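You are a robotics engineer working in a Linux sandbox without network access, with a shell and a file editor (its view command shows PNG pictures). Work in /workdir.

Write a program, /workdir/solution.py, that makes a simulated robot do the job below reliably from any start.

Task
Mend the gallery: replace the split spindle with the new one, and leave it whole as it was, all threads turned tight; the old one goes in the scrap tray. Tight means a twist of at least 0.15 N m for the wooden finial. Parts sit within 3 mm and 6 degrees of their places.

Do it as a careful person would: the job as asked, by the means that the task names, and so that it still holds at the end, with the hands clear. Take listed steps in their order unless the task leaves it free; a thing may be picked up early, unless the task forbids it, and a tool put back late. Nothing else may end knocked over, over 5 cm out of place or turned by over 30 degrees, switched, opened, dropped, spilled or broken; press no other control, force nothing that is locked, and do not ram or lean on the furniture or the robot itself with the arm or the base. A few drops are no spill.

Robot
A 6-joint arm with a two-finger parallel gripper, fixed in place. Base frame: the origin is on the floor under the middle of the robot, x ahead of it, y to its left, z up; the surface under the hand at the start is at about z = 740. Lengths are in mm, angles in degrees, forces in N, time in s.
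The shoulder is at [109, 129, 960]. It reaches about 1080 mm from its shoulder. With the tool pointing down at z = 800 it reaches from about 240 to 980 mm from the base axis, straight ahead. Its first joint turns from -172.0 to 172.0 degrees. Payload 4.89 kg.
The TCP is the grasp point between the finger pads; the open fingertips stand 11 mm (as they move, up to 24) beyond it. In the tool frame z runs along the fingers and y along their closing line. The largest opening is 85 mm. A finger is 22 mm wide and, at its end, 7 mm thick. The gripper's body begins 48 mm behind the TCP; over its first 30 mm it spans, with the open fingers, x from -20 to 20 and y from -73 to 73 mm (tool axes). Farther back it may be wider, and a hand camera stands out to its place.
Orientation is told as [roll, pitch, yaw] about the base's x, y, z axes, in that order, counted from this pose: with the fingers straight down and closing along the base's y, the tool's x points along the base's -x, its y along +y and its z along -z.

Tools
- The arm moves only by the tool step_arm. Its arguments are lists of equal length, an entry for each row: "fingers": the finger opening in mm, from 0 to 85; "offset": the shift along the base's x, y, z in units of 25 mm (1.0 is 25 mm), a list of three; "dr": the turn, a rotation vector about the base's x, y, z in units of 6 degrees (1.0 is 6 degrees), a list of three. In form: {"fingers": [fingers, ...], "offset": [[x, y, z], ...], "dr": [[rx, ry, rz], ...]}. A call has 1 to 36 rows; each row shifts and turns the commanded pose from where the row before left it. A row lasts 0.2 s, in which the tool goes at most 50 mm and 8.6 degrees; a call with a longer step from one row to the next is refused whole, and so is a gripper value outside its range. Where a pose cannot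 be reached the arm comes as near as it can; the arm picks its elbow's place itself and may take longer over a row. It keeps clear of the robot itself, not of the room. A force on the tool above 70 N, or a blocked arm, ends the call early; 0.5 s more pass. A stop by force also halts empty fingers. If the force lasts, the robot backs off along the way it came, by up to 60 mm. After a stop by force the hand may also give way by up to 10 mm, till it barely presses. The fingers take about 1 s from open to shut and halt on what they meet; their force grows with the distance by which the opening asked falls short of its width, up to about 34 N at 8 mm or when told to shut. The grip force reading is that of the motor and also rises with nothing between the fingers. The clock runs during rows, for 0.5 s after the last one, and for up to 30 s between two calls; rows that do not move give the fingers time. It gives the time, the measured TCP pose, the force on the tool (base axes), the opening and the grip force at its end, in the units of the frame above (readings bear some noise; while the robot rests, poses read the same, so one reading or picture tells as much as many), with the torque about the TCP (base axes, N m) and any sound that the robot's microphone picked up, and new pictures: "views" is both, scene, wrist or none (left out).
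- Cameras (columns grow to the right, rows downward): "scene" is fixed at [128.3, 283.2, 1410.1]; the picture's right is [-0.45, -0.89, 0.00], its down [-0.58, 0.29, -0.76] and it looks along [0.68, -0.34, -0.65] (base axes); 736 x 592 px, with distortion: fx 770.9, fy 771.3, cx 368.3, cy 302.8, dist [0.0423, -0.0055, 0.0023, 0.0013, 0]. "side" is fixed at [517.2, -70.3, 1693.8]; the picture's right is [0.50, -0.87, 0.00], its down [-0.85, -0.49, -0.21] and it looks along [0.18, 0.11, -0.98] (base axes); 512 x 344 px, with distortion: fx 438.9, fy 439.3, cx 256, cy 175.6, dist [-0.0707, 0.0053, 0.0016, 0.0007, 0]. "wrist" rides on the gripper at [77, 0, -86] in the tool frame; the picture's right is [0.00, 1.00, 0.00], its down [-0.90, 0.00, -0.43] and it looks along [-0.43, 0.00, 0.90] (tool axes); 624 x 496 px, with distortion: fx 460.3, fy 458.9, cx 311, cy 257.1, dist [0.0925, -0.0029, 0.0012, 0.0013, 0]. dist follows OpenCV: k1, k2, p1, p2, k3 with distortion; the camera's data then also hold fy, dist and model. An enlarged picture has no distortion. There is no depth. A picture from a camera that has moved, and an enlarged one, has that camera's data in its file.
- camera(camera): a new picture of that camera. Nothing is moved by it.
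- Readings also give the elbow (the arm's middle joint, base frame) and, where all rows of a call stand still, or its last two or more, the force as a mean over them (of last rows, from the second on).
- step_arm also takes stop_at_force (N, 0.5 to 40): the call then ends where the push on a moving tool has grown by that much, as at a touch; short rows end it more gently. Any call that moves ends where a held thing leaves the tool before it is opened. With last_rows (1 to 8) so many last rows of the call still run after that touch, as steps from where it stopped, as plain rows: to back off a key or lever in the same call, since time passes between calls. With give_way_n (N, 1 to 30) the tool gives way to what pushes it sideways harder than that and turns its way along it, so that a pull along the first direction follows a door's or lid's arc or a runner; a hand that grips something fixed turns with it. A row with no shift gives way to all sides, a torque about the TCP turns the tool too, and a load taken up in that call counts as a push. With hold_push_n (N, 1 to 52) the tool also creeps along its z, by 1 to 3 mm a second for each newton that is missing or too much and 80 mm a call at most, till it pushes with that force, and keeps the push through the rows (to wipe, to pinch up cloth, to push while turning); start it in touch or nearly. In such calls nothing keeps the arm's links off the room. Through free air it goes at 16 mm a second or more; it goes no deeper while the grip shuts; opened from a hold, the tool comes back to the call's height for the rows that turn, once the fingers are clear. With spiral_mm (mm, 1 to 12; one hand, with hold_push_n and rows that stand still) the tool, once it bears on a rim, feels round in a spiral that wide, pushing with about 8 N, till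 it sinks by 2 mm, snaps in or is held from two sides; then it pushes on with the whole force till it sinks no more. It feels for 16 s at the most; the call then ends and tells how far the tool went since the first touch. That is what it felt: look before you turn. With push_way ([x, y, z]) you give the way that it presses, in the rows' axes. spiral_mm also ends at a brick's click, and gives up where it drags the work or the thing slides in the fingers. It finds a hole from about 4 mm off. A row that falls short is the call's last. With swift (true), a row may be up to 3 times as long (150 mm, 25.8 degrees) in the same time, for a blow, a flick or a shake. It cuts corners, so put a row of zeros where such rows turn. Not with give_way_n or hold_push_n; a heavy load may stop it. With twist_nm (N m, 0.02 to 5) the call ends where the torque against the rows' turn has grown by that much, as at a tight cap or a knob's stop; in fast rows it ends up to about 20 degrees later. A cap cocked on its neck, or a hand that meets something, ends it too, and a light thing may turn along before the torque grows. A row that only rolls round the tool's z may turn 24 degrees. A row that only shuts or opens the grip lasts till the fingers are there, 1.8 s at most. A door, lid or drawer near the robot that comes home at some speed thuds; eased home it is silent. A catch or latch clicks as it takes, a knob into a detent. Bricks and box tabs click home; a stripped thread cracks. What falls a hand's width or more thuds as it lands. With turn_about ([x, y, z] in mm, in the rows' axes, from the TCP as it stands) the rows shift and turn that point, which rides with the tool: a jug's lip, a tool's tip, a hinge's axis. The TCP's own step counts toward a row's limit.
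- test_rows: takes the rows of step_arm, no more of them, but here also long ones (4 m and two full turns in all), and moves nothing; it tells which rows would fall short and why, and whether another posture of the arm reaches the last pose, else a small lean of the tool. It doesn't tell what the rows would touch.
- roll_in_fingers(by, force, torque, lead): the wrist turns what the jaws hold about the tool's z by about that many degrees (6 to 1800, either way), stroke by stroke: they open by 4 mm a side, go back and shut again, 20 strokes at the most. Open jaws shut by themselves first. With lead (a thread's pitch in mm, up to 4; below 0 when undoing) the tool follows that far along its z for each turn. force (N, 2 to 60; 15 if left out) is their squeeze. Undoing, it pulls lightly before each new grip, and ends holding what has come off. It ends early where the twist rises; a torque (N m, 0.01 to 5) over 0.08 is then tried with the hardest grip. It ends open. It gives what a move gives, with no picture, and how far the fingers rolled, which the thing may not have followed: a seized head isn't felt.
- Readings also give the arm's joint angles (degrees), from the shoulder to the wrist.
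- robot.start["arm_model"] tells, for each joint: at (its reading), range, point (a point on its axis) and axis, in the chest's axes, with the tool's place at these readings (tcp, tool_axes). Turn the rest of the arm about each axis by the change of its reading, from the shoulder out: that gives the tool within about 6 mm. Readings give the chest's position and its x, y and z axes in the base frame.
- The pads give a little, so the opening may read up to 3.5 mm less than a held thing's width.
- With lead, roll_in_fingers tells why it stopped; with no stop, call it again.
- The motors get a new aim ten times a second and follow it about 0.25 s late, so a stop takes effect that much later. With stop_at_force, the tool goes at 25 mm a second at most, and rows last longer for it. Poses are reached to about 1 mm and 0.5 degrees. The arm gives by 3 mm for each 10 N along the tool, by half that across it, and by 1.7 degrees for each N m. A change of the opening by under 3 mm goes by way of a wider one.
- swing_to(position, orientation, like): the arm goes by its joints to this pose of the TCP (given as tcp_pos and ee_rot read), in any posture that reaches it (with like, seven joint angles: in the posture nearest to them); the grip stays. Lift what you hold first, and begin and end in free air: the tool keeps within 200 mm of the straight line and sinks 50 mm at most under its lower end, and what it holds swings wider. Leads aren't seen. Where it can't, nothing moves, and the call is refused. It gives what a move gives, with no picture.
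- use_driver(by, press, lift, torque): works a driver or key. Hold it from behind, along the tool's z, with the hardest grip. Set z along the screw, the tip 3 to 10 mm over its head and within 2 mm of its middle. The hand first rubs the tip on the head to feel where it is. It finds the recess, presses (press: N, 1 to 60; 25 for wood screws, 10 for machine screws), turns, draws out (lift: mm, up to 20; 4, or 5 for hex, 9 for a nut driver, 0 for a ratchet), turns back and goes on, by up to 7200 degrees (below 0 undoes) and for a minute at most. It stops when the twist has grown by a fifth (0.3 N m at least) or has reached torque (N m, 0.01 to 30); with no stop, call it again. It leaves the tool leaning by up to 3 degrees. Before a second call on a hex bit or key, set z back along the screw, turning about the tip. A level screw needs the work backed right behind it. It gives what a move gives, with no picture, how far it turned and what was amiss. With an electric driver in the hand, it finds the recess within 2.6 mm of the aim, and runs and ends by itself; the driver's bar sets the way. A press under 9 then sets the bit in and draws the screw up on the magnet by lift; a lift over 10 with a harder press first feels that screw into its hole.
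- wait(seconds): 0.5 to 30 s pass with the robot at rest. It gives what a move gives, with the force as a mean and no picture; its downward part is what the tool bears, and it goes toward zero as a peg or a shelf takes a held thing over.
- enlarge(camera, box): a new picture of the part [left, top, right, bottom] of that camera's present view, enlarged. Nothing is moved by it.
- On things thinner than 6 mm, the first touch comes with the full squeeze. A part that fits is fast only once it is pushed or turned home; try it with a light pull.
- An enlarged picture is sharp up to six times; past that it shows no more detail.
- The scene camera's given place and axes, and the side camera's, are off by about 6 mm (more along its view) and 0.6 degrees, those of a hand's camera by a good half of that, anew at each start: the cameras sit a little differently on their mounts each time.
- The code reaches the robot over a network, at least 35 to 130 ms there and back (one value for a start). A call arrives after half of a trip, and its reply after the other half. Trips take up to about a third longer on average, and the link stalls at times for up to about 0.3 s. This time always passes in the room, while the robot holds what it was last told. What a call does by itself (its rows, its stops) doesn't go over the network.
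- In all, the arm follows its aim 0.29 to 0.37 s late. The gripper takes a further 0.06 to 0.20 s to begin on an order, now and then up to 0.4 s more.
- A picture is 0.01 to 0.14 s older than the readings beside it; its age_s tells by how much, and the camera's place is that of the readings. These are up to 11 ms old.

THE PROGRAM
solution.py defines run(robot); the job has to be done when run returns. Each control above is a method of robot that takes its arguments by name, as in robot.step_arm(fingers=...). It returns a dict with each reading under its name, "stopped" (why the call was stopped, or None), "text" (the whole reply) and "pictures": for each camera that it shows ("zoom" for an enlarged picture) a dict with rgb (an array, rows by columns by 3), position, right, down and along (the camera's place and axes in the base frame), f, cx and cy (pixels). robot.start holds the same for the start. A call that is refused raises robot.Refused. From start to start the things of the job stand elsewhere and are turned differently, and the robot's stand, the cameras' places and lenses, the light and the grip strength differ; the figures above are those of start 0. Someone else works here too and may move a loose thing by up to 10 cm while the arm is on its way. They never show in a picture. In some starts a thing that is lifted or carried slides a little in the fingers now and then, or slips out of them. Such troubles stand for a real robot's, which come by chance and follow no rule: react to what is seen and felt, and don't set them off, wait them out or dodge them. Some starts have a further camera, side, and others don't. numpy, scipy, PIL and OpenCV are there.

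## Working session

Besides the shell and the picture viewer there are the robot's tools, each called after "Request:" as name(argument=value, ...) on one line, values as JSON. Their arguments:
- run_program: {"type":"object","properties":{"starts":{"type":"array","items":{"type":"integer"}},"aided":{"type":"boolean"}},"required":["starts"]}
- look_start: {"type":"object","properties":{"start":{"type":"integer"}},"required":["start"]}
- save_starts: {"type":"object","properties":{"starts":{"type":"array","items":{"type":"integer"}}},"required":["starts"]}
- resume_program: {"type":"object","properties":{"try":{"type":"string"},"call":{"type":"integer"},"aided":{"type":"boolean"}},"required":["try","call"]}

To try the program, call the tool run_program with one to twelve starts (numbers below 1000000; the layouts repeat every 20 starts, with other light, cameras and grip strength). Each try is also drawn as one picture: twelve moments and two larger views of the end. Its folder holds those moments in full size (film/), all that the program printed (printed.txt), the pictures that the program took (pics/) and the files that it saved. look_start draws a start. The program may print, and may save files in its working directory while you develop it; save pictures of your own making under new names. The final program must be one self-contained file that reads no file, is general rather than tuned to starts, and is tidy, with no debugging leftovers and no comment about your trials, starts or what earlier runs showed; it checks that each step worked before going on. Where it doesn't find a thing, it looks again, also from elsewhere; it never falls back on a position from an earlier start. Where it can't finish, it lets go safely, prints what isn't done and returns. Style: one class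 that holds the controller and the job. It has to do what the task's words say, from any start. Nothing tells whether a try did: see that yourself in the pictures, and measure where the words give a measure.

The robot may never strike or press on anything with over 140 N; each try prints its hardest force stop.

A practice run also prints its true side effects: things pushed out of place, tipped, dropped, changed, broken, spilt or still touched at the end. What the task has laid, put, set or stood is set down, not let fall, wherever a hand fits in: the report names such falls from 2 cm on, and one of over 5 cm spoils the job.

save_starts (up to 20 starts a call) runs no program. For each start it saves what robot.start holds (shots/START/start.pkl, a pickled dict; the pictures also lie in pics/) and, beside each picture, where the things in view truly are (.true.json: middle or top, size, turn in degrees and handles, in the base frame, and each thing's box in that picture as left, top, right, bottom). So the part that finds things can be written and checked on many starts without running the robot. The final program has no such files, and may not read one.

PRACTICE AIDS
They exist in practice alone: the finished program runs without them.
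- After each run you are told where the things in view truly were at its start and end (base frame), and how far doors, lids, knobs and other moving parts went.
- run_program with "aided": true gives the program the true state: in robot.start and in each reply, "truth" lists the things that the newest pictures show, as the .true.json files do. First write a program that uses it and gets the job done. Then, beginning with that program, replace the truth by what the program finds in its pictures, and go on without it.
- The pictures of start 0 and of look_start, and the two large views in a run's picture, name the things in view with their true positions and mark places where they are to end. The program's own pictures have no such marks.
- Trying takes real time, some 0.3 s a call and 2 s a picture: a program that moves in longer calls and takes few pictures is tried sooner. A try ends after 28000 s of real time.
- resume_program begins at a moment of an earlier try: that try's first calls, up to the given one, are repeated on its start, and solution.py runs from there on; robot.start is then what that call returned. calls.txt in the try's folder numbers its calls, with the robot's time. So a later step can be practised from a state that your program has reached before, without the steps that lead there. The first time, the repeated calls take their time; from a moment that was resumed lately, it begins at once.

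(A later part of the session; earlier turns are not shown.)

```bash
cd /workdir && ls && cat build.sh && wc -l src/* && cat src/a_geometry.py src/b_model.py
```

```text
__pycache__
build.sh
dev
final.py
m.png
m_scene_0.png
m_scene_12.png
m_scene_18.png
m_scene_6.png
m_wrist_0.png
m_wrist_12.png
m_wrist_18.png
m_wrist_6.png
ov.py
pics
runs
shots
solution.py
src
start0
#!/bin/sh
cd /workdir
cat src/[a-z]_*.py > final.py
if [ "$1" = debug ]; then cat final.py dev/debug.py $2 > solution.py; else cp final.py solution.py; fi
python -m py_compile solution.py && python -m pyflakes final.py 2>/dev/null; wc -l final.py
   90 src/a_geometry.py
  151 src/b_model.py
  310 src/c_vision.py
  202 src/d_motion.py
  475 src/e_job.py
 1228 total
"""Mend the desk gallery: swap its split spindle for the spare one.

Lengths are in mm, angles in degrees. A pose is a 4 x 4 matrix in the base
frame. The gallery's frame has x along its rails, y away from the robot and
its origin on the table. A shape is a list of convex point sets.
"""
from types import SimpleNamespace

import cv2
import numpy as np
from scipy.optimize import least_squares
from scipy.spatial.transform import Rotation

inv = np.linalg.inv
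norm = np.linalg.norm
UP = np.array([0.0, 0.0, 1.0])
STILL = np.zeros(3)


# ---------------------------------------------------------------- geometry

def pose(at=STILL, yaw=0.0, pitch=0.0, roll=0.0):
    result = np.eye(4)
    result[:3, :3] = Rotation.from_euler("xyz", [roll, pitch, yaw], degrees=True).as_matrix()
    result[:3, 3] = at
    return result


def nudge(six):
    """The pose of a shift and a rotation vector."""
    result = np.eye(4)
    result[:3, :3] = Rotation.from_rotvec(six[3:], degrees=True).as_matrix()
    result[:3, 3] = six[:3]
    return result


def turn_between(first, second):
    """The rotation vector, in base axes, from one pose to another."""
    return Rotation.from_matrix(second[:3, :3] @ first[:3, :3].T).as_rotvec(degrees=True)


def apply(frame, points):
    return np.asarray(points, float) @ frame[:3, :3].T + frame[:3, 3]


def shifted(frame, by):
    return pose(by) @ frame


def bearing(vector):
    return float(np.degrees(np.arctan2(vector[1], vector[0])))


def wrap(angle, period=360.0):
    return (angle + period / 2) % period - period / 2


def lattice(xs, ys, zs):
    return np.stack(np.meshgrid(xs, ys, zs, indexing="ij"), -1).reshape(-1, 3).astype(float)


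def block(xs, ys, zs):
    return [lattice(xs, ys, zs)]


def lathe(profile):
    """A turned shape from (height, radius) pairs."""
    angles = np.linspace(0, 2 * np.pi, 24, endpoint=False)
    rings = [np.column_stack([r * np.cos(angles), r * np.sin(angles), np.full(24, h)])
             for h, r in profile]
    return [np.vstack(pair) for pair in zip(rings, rings[1:])]


def placed(shape, frame):
    return [apply(frame, piece) for piece in shape]


def middle(shape):
    points = np.vstack(shape)
    return (points.min(0) + points.max(0)) / 2


def tilt_of(frame):
    return float(np.degrees(np.arccos(np.clip(frame[2, 2], -1, 1))))


def corners_of(shape):
    points = np.vstack(shape)
    return lattice(*zip(points.min(0), points.max(0)))


# --------------------------------------------------------------- the parts

TABLE_Z = 740.0
POSTS = (-110.0, 110.0)
SLOTS = (-72.0, -36.0, 0.0, 36.0, 72.0)
SLOT_Z, RAIL_Z, FINIAL_Z, STUD_TOP = 17.0, 101.0, 115.0, 123.0
TENON = 13.0
THREAD_PITCH, THREAD_TURNS = 1.0, 6.2
TIGHT = 0.25
TRAY_SIZE = (45.0, 70.0, 26.0)
TRAY_FLOOR = 4.0

SPINDLE_PROFILE = [(0, 2), (2, 3.5), (13, 3.5), (13, 6.6), (18, 6.6), (22.5, 4.4), (34.1, 7.3),
                   (61.2, 3.5), (64.1, 6.2), (84, 6.2), (84, 3.4), (88, 3.4), (92, 1.5)]
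FINIAL_PROFILE = [(0, 10.8), (4.9, 10.6), (8.8, 7), (14.1, 11.7), (25.3, 11.7), (32.6, 3.9),
                  (36.7, 4.5), (41.3, 0.9)]
POST_PROFILE = [(30, 10.6), (38.7, 10.4), (42.7, 6.6), (56.6, 10.1), (84.7, 6.1), (92.1, 10.1), (101, 10.1)]
SPINDLE = lathe(SPINDLE_PROFILE)
FINIAL = lathe(FINIAL_PROFILE)
RAIL = block((-129.4, 129.4), (-12.6, 12.6), (0.5, 13.5))
FRAME = block((-129.6, 129.6), (-16.8, 16.8), (9.6, 30.3)) + [
    piece for x in POSTS for piece in placed(lathe(POST_PROFILE), pose((x, 0, 0)))]
GALLERY = (FRAME + placed(RAIL, pose((0, 0, RAIL_Z)))
           + [piece for x in POSTS for piece in placed(FINIAL, pose((x, 0, FINIAL_Z)))]
           + [piece for x in SLOTS for piece in placed(SPINDLE, pose((x, 0, SLOT_Z)))])


def new_part(name, shape, home, dark=False):
    """A part's record. Its state is "placed" (at home), "held", "loose" or "lost"."""
    width, radius, stands_at = {id(FINIAL): (23.5, 11.7, 0), id(RAIL): (26, 13, 0), id(SPINDLE): (13, 7, 8)}[id(shape)]
    points = np.vstack(shape)
    return SimpleNamespace(name=name, shape=shape, home=home, pose=home, state="placed", dark=dark,
                           width=width, radius=radius, stands_at=stands_at,
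                           filling=solid(*zip(points.min(0), points.max(0)), 13))


def fingertip(opening):
    """How far the fingertips stand beyond the TCP."""
    return 24.0 - 13.0 * (max(opening - 8.0, 0.0) / 77.0) ** 2


def finger_shape(opening):
    """What the fingers hide from the wrist camera, in the hand's frame (z up the fingers)."""
    tip, gap = -fingertip(opening), opening / 2
    return [piece for side in (-1, 1) for piece in
            block((-11, 11), (side * gap, side * (gap + 8)), (tip, tip + 40))
            + block((-15, 15), (side * (gap + 3), side * (gap + 24)), (tip + 10, 50))
            + block((-20, 20), (side * (gap + 3), side * 80), (tip + 42, 55))]

def side_grip(part, height, beyond, pitch):
    """The hand in a turned part's frame, leaning against its axis, the pads' ends beyond it."""
    corner = np.array([11.0 if pitch > -80 else 0.0, 0, -fingertip(part.width)])
    return pose((beyond, 0, height), pitch=pitch) @ pose(-corner)


def grips(part):
    """Ways to take a part as it rests, the best first: its pose, and the hand's in its frame."""
    if part.shape is RAIL:
        return [(part.pose, pose((along, 0, 24), turn)) for along in (0, 30, -30, 60, -60) for turn in (0, 180)]
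    height = 20.0 if part.shape is FINIAL else 74.0
    if tilt_of(part.pose) < 12:
        grip = side_grip(part, height, 11, -45) if part.dark else pose((0, 0, 29 if part.shape is FINIAL else 87))
        facing = bearing(part.home[:, 0]) + 90
        return [(pose(part.pose[:3, 3], facing + turn), grip) for turn in sorted(range(-165, 181, 15), key=abs)]
    frame = pose(part.pose[:3, 3], bearing(part.pose[:, 2]), tilt_of(part.pose))
    leaning = [side_grip(part, height, part.radius - 2, pitch) for pitch in (-35, -45)]
    square = [side_grip(part, height, part.radius - 2, -90) @ pose(yaw=turn) for turn in (0, 180)]
    return [(frame, grip) for grip in (square + leaning if part.dark else leaning + square)]


# ----------------------------------------------------------------- the arm

# The hand's frame is the pose that the readings give: z up the fingers, y along their closing line.
WRIST = 242.0
SIDE_STEP, WRIST_LINK, ARM_REACH = 134.0, 100.0, 805.0
ROLL_LIMIT, STROKE = 171.0, 334.0

# Poses of the hand in the gallery's frame from which the wrist camera is calibrated.
SURVEY = [pose((0, -120, 335), 90), pose((40, 0, 270), 0), pose((70, -100, 190), 90, -40),
          pose((-70, -100, 190), 90, -40), pose((-40, 0, 270), 180)]


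def arm_axes(shoulder, point, up):
    """For a hand at a point: the axis of the shoulder's and elbow's joints, and the wrist link's."""
    out = point + WRIST * up - shoulder
    pan = np.arctan2(out[1], out[0]) - np.arcsin(min(SIDE_STEP / norm(out[:2]), 1.0))
    across = np.array([-np.sin(pan), np.cos(pan), 0.0])
    link = np.cross(across, up)
    return across, link / norm(link)


def roll_of(shoulder, hand):
    """The angle of the last joint at a pose of the hand."""
    link = arm_axes(shoulder, hand[:3, 3], hand[:3, 2])[1]
    return bearing(link @ hand[:3, :2])


def hand_at(shoulder, point, up, roll):
    """The hand's pose for a place, a direction of the fingers and an angle of the last joint."""
    up = up / norm(up)
    link = arm_axes(shoulder, point, up)[1]
    hand = pose(point)
    hand[:3, :3] = np.column_stack([link, np.cross(up, link), up])
    return hand @ pose(yaw=-roll)


def in_reach(shoulder, hand):
    across, link = arm_axes(shoulder, hand[:3, 3], hand[:3, 2])
    out = apply(hand, (0, 0, WRIST)) - WRIST_LINK * link - shoulder
    upright = abs(across @ hand[:3, 2]) < 0.9
    return (upright and 200 < norm(out - across * (out @ across)) < ARM_REACH
            and abs(roll_of(shoulder, hand)) <= ROLL_LIMIT + 0.5)


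def solid(xs, ys, zs, step):
    return lattice(*(np.linspace(low, high, int(np.ceil(abs(high - low) / step)) + 1)
                     for low, high in (xs, ys, zs)))


def hand_points(shoulder, hand, opening):
    """Points that fill the fingers, the gripper, its camera and the wrist."""
    tip, gap = -fingertip(opening), opening / 2
    wide = min(gap + 42, 73)
    points = [solid((-20, 20), (-wide, wide), (48, 78), 15),
              solid((-38, 38), (-45, 45), (78, 140), 20),
              solid((-42, 42), (-42, 42), (140, WRIST + 50), 28),
              solid((-102, -52), (-25, 25), (76, 125), 17)]
    for side in (-1, 1):
        points += [solid((-10, 10), (side * gap, side * (gap + 7)), (tip + 1, tip + 12), 10),
                   solid((-12, 12), (side * gap, side * (gap + 15)), (tip + 13, tip + 38), 12),
                   solid((-17, 17), (side * gap, side * (gap + 28)), (tip + 42, 48), 14)]
    across, link = arm_axes(shoulder, hand[:3, 3], hand[:3, 2])
    axes = np.array([link, across, np.cross(link, across)])
    wrist = solid((-WRIST_LINK - 50, 0), (-170, 55), (-50, 50), 34) @ axes + apply(hand, (0, 0, WRIST))
    return np.vstack([apply(hand, np.vstack(points)), wrist])


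def bounds(shape, frame):
    """An obstacle: the box around a shape."""
    points = np.vstack(shape)
    return SimpleNamespace(into=inv(frame), low=points.min(0), high=points.max(0))


def distance(points, boxes):
    gaps = [999.0]
    for box in boxes:
        local = apply(box.into, points)
        gaps.append(norm(local - np.clip(local, box.low, box.high), axis=1).min())
    return min(gaps)
```

```bash
cd /workdir && cat src/c_vision.py
```

```text
# ------------------------------------------------------------------ vision

def camera_of(picture):
    camera = np.eye(4)
    camera[:3] = np.column_stack([picture[key] for key in ("right", "down", "along", "position")])
    camera[:3, :3] = Rotation.from_matrix(camera[:3, :3]).as_matrix()
    return camera


def make_view(picture, camera):
    """An undistorted picture, its colours relative to the grey around, and the camera's pose."""
    rgb = picture["rgb"].astype(np.float32)
    lens = np.array([[picture["f"], 0, picture["cx"]],
                     [0, picture.get("fy", picture["f"]), picture["cy"]], [0, 0, 1]], float)
    hidden = np.zeros(rgb.shape[:2], np.uint8)
    if picture.get("dist") is not None:
        maps = cv2.initUndistortRectifyMap(lens, np.array(picture["dist"], float), None, lens,
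                                           rgb.shape[1::-1], cv2.CV_32FC1)
        rgb = cv2.remap(rgb, *maps, cv2.INTER_CUBIC, borderMode=cv2.BORDER_REPLICATE).clip(0, 255)
        hidden = cv2.remap(hidden, *maps, cv2.INTER_NEAREST, borderValue=1)
    hidden[:2] = hidden[-2:] = hidden[:, :2] = hidden[:, -2:] = 1

    rgb = cv2.GaussianBlur(rgb, (0, 0), 0.8)
    logs = np.log(rgb + 5)
    warm, red = logs[..., 0] - logs[..., 2], logs[..., 0] - logs[..., 1]
    dull = (warm < 0.5) & (rgb[..., 1] >= np.percentile(rgb[..., 1][warm < 0.5], 60))
    cast = np.median(warm[dull])
    return SimpleNamespace(
        lens=lens, pose=camera, hidden=hidden, rgb=rgb, wood=warm - cast > 0.58,
        warm=warm - cast, red=red - np.median(red[dull]),
        light=logs[..., 1] - np.median(logs[..., 1][dull]),
        chroma=rgb[..., 0] - np.float32(np.exp(cast)) * rgb[..., 2])


def to_pixels(view, local):
    """Pixels of points given in the camera's frame."""
    depth = np.maximum(local[..., 2:], 1.0)
    return local[..., :2] / depth * np.diag(view.lens)[:2] + view.lens[:2, 2]


def project(view, points):
    return to_pixels(view, apply(inv(view.pose), points))


def on_level(view, pixel, z):
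    """Where a pixel's ray meets the height z."""
    ray = view.pose[:3, :3] @ inv(view.lens) @ np.append(pixel, 1.0)
    return view.pose[:3, 3] + ray * (z - view.pose[2, 3]) / min(ray[2], -1e-3)


def sample(image, pixels, outside=0.0):
    """An image's values at any array of pixels."""
    count = pixels.size // 2
    flat = np.zeros((-(-max(count, 1) // 1024) * 1024, 2), np.float32)
    flat[:count] = pixels.reshape(-1, 2).clip(-9, 9000)
    values = cv2.remap(np.asarray(image, np.float32), flat.reshape(-1, 1024, 2), None,
                       cv2.INTER_LINEAR, borderValue=outside)
    return values.ravel()[:count].reshape(pixels.shape[:-1])


def grown(mask, by):
    disc = cv2.getStructuringElement(cv2.MORPH_ELLIPSE, (2 * by + 1, 2 * by + 1))
    return cv2.dilate(mask.astype(np.uint8), disc) > 0


def hulls(view, shape, frame):
    """The corners of each piece's outline, as points of the shape and as pixels."""
    to_camera = inv(view.pose) @ frame
    for piece in shape:
        local = apply(to_camera, piece)
        if local[:, 2].min() > 5:
            pixels = to_pixels(view, local)
            order = cv2.convexHull(pixels.astype(np.float32), returnPoints=False).ravel()
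            yield piece[order], pixels[order]


def silhouette(view, shape, frame=np.eye(4)):
    mask = np.zeros(view.hidden.shape, np.uint8)
    for _, pixels in hulls(view, shape, frame):
        cv2.fillConvexPoly(mask, np.round(pixels * 8).astype(np.int32), 1, shift=3)
    return mask > 0


def outline(view, shape, frame, cover):
    """Points of a shape that lie on its visible outline, with their normals in the picture."""
    points, normals = [np.zeros((0, 3))], [np.zeros((0, 2))]
    for corners, pixels in hulls(view, shape, frame):
        sides = np.roll(pixels, -1, 0) - pixels
        lengths = norm(sides, axis=1) + 1e-6
        ends = np.cumsum(lengths)
        along = np.arange(1.5, min(ends[-1], 9000), 3.0)
        side = np.searchsorted(ends, along)
        back = ((ends[side] - along) / lengths[side])[:, None]
        points.append(corners[side] * back + np.roll(corners, -1, 0)[side] * (1 - back))
        normals.append((sides[:, ::-1] * (1, -1) / lengths[:, None])[side])
    points, normals = np.vstack(points), np.vstack(normals)
    pixels = project(view, apply(frame, points))
    own = silhouette(view, shape, frame)
    free = sample(cover, pixels, 1) == 0
    for step in (2.0, 4.0):
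        free &= sample(own, pixels + step * normals) < 0.3
    return points[free], normals[free]


def wood_edges(view, pixels, normals, reach):
    """The nearest clear step from wood to something else along each normal."""
    steps = np.arange(-reach - 3, reach + 3.1, 0.5)
    rays = pixels[:, None] + steps[:, None] * normals[:, None]
    chroma, warm = sample(view.chroma, rays), sample(view.warm, rays)
    fall = chroma[:, 4:-8] - chroma[:, 8:-4]
    offsets = steps[6:-6]
    fitting = (warm[:, :-12] > 0.5) & (warm[:, 12:] < 0.55) & (sample(view.hidden, rays, 1)[:, 12:] == 0)
    best = np.argmax(fall * fitting * np.exp(-0.5 * (offsets / reach) ** 2), 1)
    near = np.abs(offsets - offsets[best][:, None]) <= 1.5
    rows = np.arange(len(best))
    weights = np.maximum(fall - 0.5 * fall[rows, best][:, None], 0) * near + 1e-9
    found = fitting[rows, best] & (fall[rows, best] > 4)
    return pixels + ((weights @ offsets) / weights.sum(1))[:, None] * normals, found


def fit(views, shape, start, spread, reaches=(8, 4, 2.5, 2.5), others=(), axes=np.eye(4),
        mount_spread=np.zeros(6)):
    """Fit a shape's outline to the wood in the views.

    spread says how far the shape may be off along and about the axes, mount_spread the same for
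    the camera (0 holds that axis). others is the shape of the wood around it. The views take the
    new mount. Returns the pose and the share of the outline that lies on an edge.
    """
    pivot = axes.copy()
    pivot[:3, 3] = apply(start, middle(shape))
    rest = inv(pivot) @ start
    scale = np.concatenate([spread, mount_spread, [1.0]])
    free = scale > 0
    values = np.zeros(13)
    cameras = [view.pose for view in views]
    covers = [grown(view.hidden | silhouette(view, others), 3) for view in views]
    share = 0.0

    def misses(scaled, matches):
        values[free] = scaled * scale[free]
        frame, mount = pivot @ nudge(values[:6]) @ rest, nudge(values[6:12])
        return np.concatenate([
            np.sum((to_pixels(view, apply(inv(camera @ mount) @ frame, points)) - edges) * normals, 1)
            + values[12] for view, camera, (points, normals, edges) in zip(views, cameras, matches)])

    def costs(scaled, matches, reach):
        miss = misses(scaled, matches)
        return np.concatenate([miss / np.sqrt(1 + (miss / (0.3 * reach)) ** 2), 1.5 * scaled])

    for reach in reaches:
        frame, matches, count = pivot @ nudge(values[:6]) @ rest, [], 0
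        for view, cover in zip(views, covers):
            points, normals = outline(view, shape, frame, cover)
            edges, found = wood_edges(view, project(view, apply(frame, points)), normals, reach)
            matches.append((points[found], normals[found], edges[found]))
            count += len(points)
        if sum(len(match[0]) for match in matches) < 12:
            return start, 0.0
        best = least_squares(costs, values[free] / scale[free], args=(matches, reach), max_nfev=25)
        share = np.sum(np.abs(misses(best.x, matches)) < 1.5) / count
        for view, camera in zip(views, cameras):
            view.pose = camera @ nudge(values[6:12])
    return pivot @ nudge(values[:6]) @ rest, share


def overlap(view, shape, frame, others=(), mask=None):
    """How well a shape's silhouette agrees with the wood at and around it, from 0 to 1."""
    own = silhouette(view, shape, frame)
    margin = int(np.clip(8 * view.lens[0, 0] / norm(frame[:3, 3] - view.pose[:3, 3]), 3, 25))
    region = grown(own, margin) & ~grown(view.hidden | silhouette(view, others), 2)
    mask = view.wood if mask is None else mask
    return np.sum(own & mask & region) / (np.sum((own | mask) & region) + 20)


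def match(view, image, probes, weights, centres, yaws, count=1):
    """Scores and poses, well apart and the best first, of weighted probe points on an image."""
    to_camera = inv(view.pose)
    local = apply(to_camera, centres).astype(np.float32)
    table = []
    for yaw in yaws:
        offsets = (probes @ (to_camera @ pose(yaw=yaw))[:3, :3].T).astype(np.float32)
        table.append(sample(image, to_pixels(view, local[:, None] + offsets)) @ weights)
    scores, turns, found = np.max(table, 0), np.argmax(table, 0), []
    while len(found) < count and np.isfinite(scores.max()):
        best = scores.argmax()
        found.append((scores[best], pose(centres[best], yaws[turns[best]])))
        scores[norm(centres - centres[best], axis=1) < 50] = -np.inf
    return found


def around(point, radius, step):
    offsets = np.arange(-radius, radius + 1e-6, step)
    return lattice(offsets, offsets, [0]) + point


def find_gallery(view, centres, yaws):
    """The gallery's pose as one view shows it, and how sure that is."""
    wood = np.clip((view.warm - 0.4) / 0.6, 0, 1).astype(np.float32)
    size = view.lens[0, 0] / max(view.pose[2, 3] - TABLE_Z, 150) * 0.8
    thin = cv2.GaussianBlur(wood, (0, 0), 4 * size) - cv2.GaussianBlur(wood, (0, 0), 40 * size)
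    centres = centres[sample(thin, project(view, centres + (0, 0, RAIL_Z + 7))) > 0.1]
    if not len(centres):
        return None, 0.0
    probes = np.vstack([lattice(np.linspace(-122, 122, 11), [0], [22, RAIL_Z + 7]),
                        lattice(POSTS, [0], [50, 70, 90, FINIAL_Z + 12, FINIAL_Z + 22])])
    best = (None, 0.0)
    for _, start in match(view, thin, probes, np.ones(len(probes)), centres, yaws, 12):
        frame, share = fit([view], GALLERY, start, (15, 15, 0, 0, 0, 6), (12 * size, 6 * size, 3))
        best = max(best, (frame, share * overlap(view, GALLERY, frame)), key=lambda item: item[1])
    frame, quality = best
    if frame is not None and frame[:3, 1] @ frame[:3, 3] < 0:
        frame = frame @ pose(yaw=180)
    return frame, quality


def against_table(view, gallery):
    """Warmth, redness and lightness relative to the table in front of the gallery."""
    pixels = project(view, apply(gallery, solid((-170, 400), (-170, -50), (0, 0), 8)))
    pixels = pixels[sample(view.hidden, pixels, 1) == 0]
    if len(pixels) < 60:
        return view.warm, view.red, view.light
    light = sample(view.light, pixels)
    pixels = pixels[(light >= np.median(light)) & (sample(view.warm, pixels) < 0.4) | (light == light.max())]
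    return [image - np.median(sample(image, pixels)) for image in (view.warm, view.red, view.light)]


def find_tray(view, gallery):
    """The tray's pose as one view shows it, and how sure that is."""
    warm, _, light = against_table(view, gallery)
    steel = np.clip(-warm / 0.3 - light / 1.2, 0, 1) * (warm < 0.1) * (light < -0.1)
    steel = np.where(view.hidden, 0.3, steel)
    half_x, half_y, height = TRAY_SIZE

    def border(margin, z):
        xs, ys = (-half_x - margin, half_x + margin), (-half_y - margin, half_y + margin)
        return np.vstack([lattice(xs, np.linspace(*ys, 13)[2:-2], [z]), lattice(np.linspace(*xs, 9)[2:-2], ys, [z])])

    inside = np.vstack([border(-3, height - 2), border(-8, 4), border(-25, 4)])
    outside = np.vstack([border(7, height), border(7, 0), border(18, height / 2)])
    probes = np.vstack([inside, outside])
    weights = np.concatenate([np.ones(len(inside)), -np.ones(len(outside))]) / len(inside)
    centres = apply(gallery, solid((-300, 450), (-260, 160), (0, 0), 10))
    _, frame = match(view, steel, probes, weights, centres, np.arange(0, 180, 10))[0]
    score, frame = match(view, steel, probes, weights, around(frame[:3, 3], 12, 1.5),
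                         bearing(frame[:, 0]) + np.arange(-9, 10, 1.5))[0]
    pixels = project(view, apply(frame, probes))
    seen = sample(view.hidden, pixels, 1) == 0
    if seen.mean() < 0.55:
        return frame, 0.0
    values = sample(steel, pixels)
    return frame, values[seen & (weights > 0)].mean() - values[seen & (weights < 0)].mean()


def bare_table(view, gallery, smooth):
    """The mask of what has the table's colour and, if asked, its smoothness."""
    warm, red, light = against_table(view, gallery)
    bare = (warm > -0.11) & (warm < 0.25) & (np.abs(red) < 0.1) & (light > -0.75) & (light < 0.4)
    if smooth:
        grain = np.abs(cv2.GaussianBlur(view.light, (0, 0), 1.5) - cv2.GaussianBlur(view.light, (0, 0), 4))
        bare &= cv2.GaussianBlur(grain, (0, 0), 5) < 0.011
    return bare & ~view.hidden


def wood_of(view, part):
    """The mask of what has a part's colour; the split spindle is dark and red."""
    dark = (view.red > 0.33) & (view.warm > 0.35) & (view.red > 0.55 * view.warm)
    if not part.dark:
        return view.wood & ~dark
    return cv2.morphologyEx(dark.astype(np.uint8), cv2.MORPH_CLOSE, np.ones((7, 7), np.uint8)) > 0


def postures(part, heading):
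    """The ways in which a part can rest on the table, with its long side along a heading."""
    if part.shape is RAIL:
        return [pose((0, 0, TABLE_Z), heading)]
    lying = [pose((0, 0, TABLE_Z + part.radius), heading + turn, 90) for turn in (0, 180)]
    return lying + [pose((0, 0, TABLE_Z + part.stands_at))]


def spot(view, part, others):
    """Poses at which a view seems to show a loose part, the likeliest first."""
    mask = wood_of(view, part)
    loose = mask & ~grown(view.hidden | silhouette(view, others), 3)
    _, labels, stats, centres = cv2.connectedComponentsWithStats(loose.astype(np.uint8))
    centre = middle(part.shape)
    found = []
    for label in 1 + np.argsort(-stats[1:, cv2.CC_STAT_AREA])[:10]:
        area = stats[label, cv2.CC_STAT_AREA]
        if area < 40:
            break
        pixels = np.argwhere(labels == label)[:, ::-1]
        long_side = np.linalg.eigh(np.cov(pixels.T))[1][:, 1]
        heading = bearing(on_level(view, centres[label] + 5 * long_side, TABLE_Z)
                          - on_level(view, centres[label] - 5 * long_side, TABLE_Z))
        for frame in postures(part, heading):
            level = apply(frame, centre)[2]
            target = on_level(view, centres[label], level)
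            frame = shifted(frame, target - apply(frame, centre))
            own = silhouette(view, part.shape, frame)
            if norm(target - part.pose[:3, 3]) > 700 or not 0.25 < area / (own.sum() + 1) < 2.5:
                continue
            frame = shifted(frame, target - on_level(view, np.argwhere(own).mean(0)[::-1], level))
            frame, share = fit([view], part.shape, frame, (8, 8, 0, 0, 0, 6), (10, 5, 3), others)
            quality = overlap(view, part.shape, frame, others, mask)
            away = norm(apply(frame, centre) - apply(part.pose, centre))
            if quality > 0.55:
                found.append((quality + 0.3 * share - away / 1000, frame))
    return [frame for _, frame in sorted(found, key=lambda item: -item[0])]
```

```bash
cd /workdir && cat src/d_motion.py
```

```text
# ----------------------------------------------------------------- the job

class GalleryMender:
    """Drives the robot through the repair. A step that goes wrong raises RuntimeError."""

    def __init__(self, robot):
        self.robot = robot
        self.reading = robot.start
        self.shoulder = (np.array(robot.start["chest position"], float)
                         + np.array(robot.start["arm_model"]["point"][0]) @ np.array(robot.start["chest axes"]))
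        self.aim = self.hand()
        self.doubt = np.array([1.0, 1.0, 1.0, 0.1, 0.1, 0.1])
        self.fingers = float(np.clip(robot.start["opening"], 0, 85))
        self.mount = inv(self.aim) @ camera_of(robot.start["pictures"]["wrist"])
        self.gallery = self.tray = self.table = self.held = self.in_hand = None
        self.rail = self.old = self.new = None
        self.finials, self.parts, self.fixed_wood, self.fixtures, self.behind = [], [], [], [], []

    # ---- moving

    def hand(self):
        roll, pitch, yaw = self.reading["ee_rot"]
        return pose(self.reading["tcp_pos"], yaw, pitch, roll)

    def force(self):
        return np.array(self.reading.get("mean force") or self.reading["force"], float)

    def note(self, reply, noise, unknown):
        """Take in a reply and bring the estimate of the commanded pose up to date.

        Rows count from the commanded pose, which the readings show only with noise and with the
        arm's give. unknown marks the axes along which the call has left it at an unknown place.
        """
        self.reading = reply
        hand = self.hand()
        give = 0.15 * (self.force() + hand[:3, 2] * (self.force() @ hand[:3, 2]))
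        error = np.concatenate([hand[:3, 3] - give - self.aim[:3, 3], turn_between(self.aim, hand)])
        noise = np.array([noise] * 3 + [0.3] * 3)
        self.doubt += np.where(unknown | (np.abs(error) > 4 * noise + 1.5), 1e6, 0.001)
        gain = self.doubt / (self.doubt + noise ** 2)
        self.doubt *= 1 - gain
        point = self.aim[:3, 3] + (gain * error)[:3]
        self.aim = nudge(np.concatenate([STILL, (gain * error)[3:]])) @ self.aim
        self.aim[:3, 3] = point
        if self.held is not None:
            if reply["opening"] < self.held.width - 7 or "left the tool" in (reply["stopped"] or ""):
                part, self.held = self.held, None
                part.state = "lost"
                raise RuntimeError(f"the {part.name} slipped from the fingers")
            self.held.pose = hand @ self.in_hand

    def send(self, poses, **options):
        """Run rows through these poses. Returns why they were stopped, or None."""
        for first in range(0, len(poses), 36):
            chain = [self.aim] + poses[first:first + 36]
            shifts = np.array([b[:3, 3] - a[:3, 3] for a, b in zip(chain, chain[1:])])
            turns = np.array([turn_between(a, b) for a, b in zip(chain, chain[1:])])
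            reply = self.robot.step_arm(fingers=[self.fingers] * len(shifts),
                                        offset=(shifts / 25).round(5).tolist(),
                                        dr=(turns / 6).round(5).tolist(), **options)
            steps = np.abs(np.hstack([shifts, turns])).max(0)
            speed = norm(steps[:3])
            unknown = (steps > 0.3) & bool(reply["stopped"]) | ("hold_push_n" in options)
            self.aim = chain[-1].copy()
            self.note(reply, 0.5 + speed / 20 if speed > 0.3 else 1.5, unknown)
            if reply["stopped"]:
                return reply["stopped"]
        return None

    def way(self, start, goal, speed):
        """Poses from one to the other that keep the last joint within its range."""
        rolls = [roll_of(self.shoulder, hand) for hand in (start, goal)]
        lean = np.degrees(np.arccos(min(start[:3, 2] @ goal[:3, 2], 1.0)))
        count = int(max(norm(goal[:3, 3] - start[:3, 3]) / speed, np.hypot(rolls[1] - rolls[0], lean) / 8)) + 1
        while True:
            poses = [start]
            for share in np.linspace(0, 1, count + 1)[1:]:
                blend = (1 - share) * start + share * goal
                poses.append(hand_at(self.shoulder, blend[:3, 3], blend[:3, 2], np.interp(share, (0, 1), rolls)))
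            if max(norm(turn_between(a, b)) for a, b in zip(poses, poses[1:])) < 8.3:
                return poses[1:]
            count += 1

    def move(self, goal, speed=45.0, rest=0, **options):
        """A straight move through free air."""
        stopped = self.send(self.way(self.aim, goal, speed) + [goal] * rest, **options)
        if stopped or norm(self.aim[:3, 3] - goal[:3, 3]) > 8:
            raise RuntimeError(f"a move fell short: {stopped}")

    def rise(self, by, speed=20.0, **options):
        self.move(shifted(self.aim, by * UP), speed, **options)

    def touch(self, depth, force):
        """Go down until something is felt; True if it was."""
        return bool(self.send(self.way(self.aim, shifted(self.aim, -depth * UP), 3.0), stop_at_force=force))

    def roll(self, by, step=23.9, **options):
        count = int(np.ceil(abs(by) / step))
        return self.send([self.aim @ pose(yaw=by * (k + 1) / count) for k in range(count)], **options)

    def set_fingers(self, opening):
        self.fingers = float(opening)
        self.send([self.aim])

    def press(self, force, spiral):
        """Push down and feel round until the held part has sunk into its place."""
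        self.send([self.aim] * 5, hold_push_n=force, spiral_mm=spiral, push_way=[0, 0, -1])

    # ---- keeping clear

    def obstacles(self, but=None):
        boxes = self.fixtures + [bounds(part.shape, part.pose) for part in self.parts
                                 if part is not but and part.state in ("placed", "loose")]
        if self.tray is not None:
            x, y, z = TRAY_SIZE
            walls = [block((-x, x), (side * y, side * (y - 6)), (0, z)) for side in (-1, 1)]
            walls += [block((side * x, side * (x - 6)), (-y, y), (0, z)) for side in (-1, 1)]
            boxes += [bounds(wall, self.tray) for wall in walls]
        return boxes

    def clearance(self, hand, opening, boxes):
        """How far the hand and what it holds stay from the obstacles; 0 if it can't go there."""
        points = hand_points(self.shoulder, hand, opening)
        if not in_reach(self.shoulder, hand) or points[:, 2].min() < TABLE_Z - 1:
            return 0.0
        if self.held is not None:
            points = np.vstack([points, apply(hand @ self.in_hand, self.held.filling)])
        return distance(points, boxes)

    def travel(self, goal, rest=0):
        """Go up as far as need be, across, and down to the goal."""
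        boxes = self.obstacles() + self.behind
        lowest = max(self.aim[2, 3], goal[2, 3])
        opening = max(self.fingers, self.reading["opening"])
        best = (-1.0, None, None)
        for height in np.arange(lowest, max(lowest, TABLE_Z + 330) + 1, 15):
            start, end = (shifted(hand, (height - hand[2, 3]) * UP) for hand in (self.aim, goal))
            gap = min(self.clearance(hand, opening, boxes) for hand in [start] + self.way(start, end, 15))
            best = max(best, (gap, start, end), key=lambda item: item[0])
            if gap > 14:
                break
        gap, start, end = best
        if gap < 3:
            raise RuntimeError("no free way for the hand")
        speed = 45.0 if self.held is None else 30.0
        if start[2, 3] > self.aim[2, 3] + 1:
            self.move(start, speed)
        if end[2, 3] > goal[2, 3] + 1:
            self.move(end, speed)
        self.move(goal, speed, rest)

    # ---- looking

    def look(self):
        view = make_view(self.robot.camera(camera="wrist")["pictures"]["wrist"], self.hand() @ self.mount)
        view.hidden |= silhouette(view, finger_shape(self.reading["opening"]), self.hand())
        return view

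    def look_from(self, hand):
        if self.held is None:
            self.fingers = 85.0
        self.travel(hand, rest=1)
        return self.look()

    def look_past_load(self, view):
        if self.held is not None:
            view.hidden |= grown(silhouette(view, self.held.shape, self.held.pose), 8)
        return view

    def fixed_views(self):
        for name in self.robot.start["pictures"]:
            if name != "wrist":
                picture = self.robot.camera(camera=name)["pictures"][name]
                yield make_view(picture, camera_of(picture))

    def lookout(self, point, height, side=0.0):
        """A pose of the hand from which its camera looks down on a point of the table."""
        boxes = self.obstacles() + self.behind
        facing, outward = bearing(self.gallery[:, 1]), bearing(point - self.shoulder)
        for yaw, back, pitch in ((facing, 0, 0), (facing, 50, 0), (outward, 50, 0), (facing, 110, -15),
                                 (outward, 110, -15), (facing, 190, -30), (outward, 190, -30)):
            hand = pose((point[0], point[1], TABLE_Z + height), yaw) @ pose((-back, side, 0), pitch=pitch)
            if self.clearance(hand, 85, boxes) > 14:
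                return hand
        return None

    def views_of(self, points, height, sides=(0.0,)):
        for point in points:
            for side in sides:
                hand = self.lookout(point, height, side)
                if hand is not None:
                    yield self.look_from(hand)

    def sweep(self, near):
        """Points from above which the whole work place is seen, the nearest first."""
        return sorted(apply(self.gallery, lattice((-160, 70, 300), (-130, 10), [0])), key=lambda p: norm(p - near))

    def wood_around(self, part):
        return self.fixed_wood + [piece for other in self.parts if other is not part and other.state != "lost"
                                  for piece in placed(other.shape, other.pose)]
```

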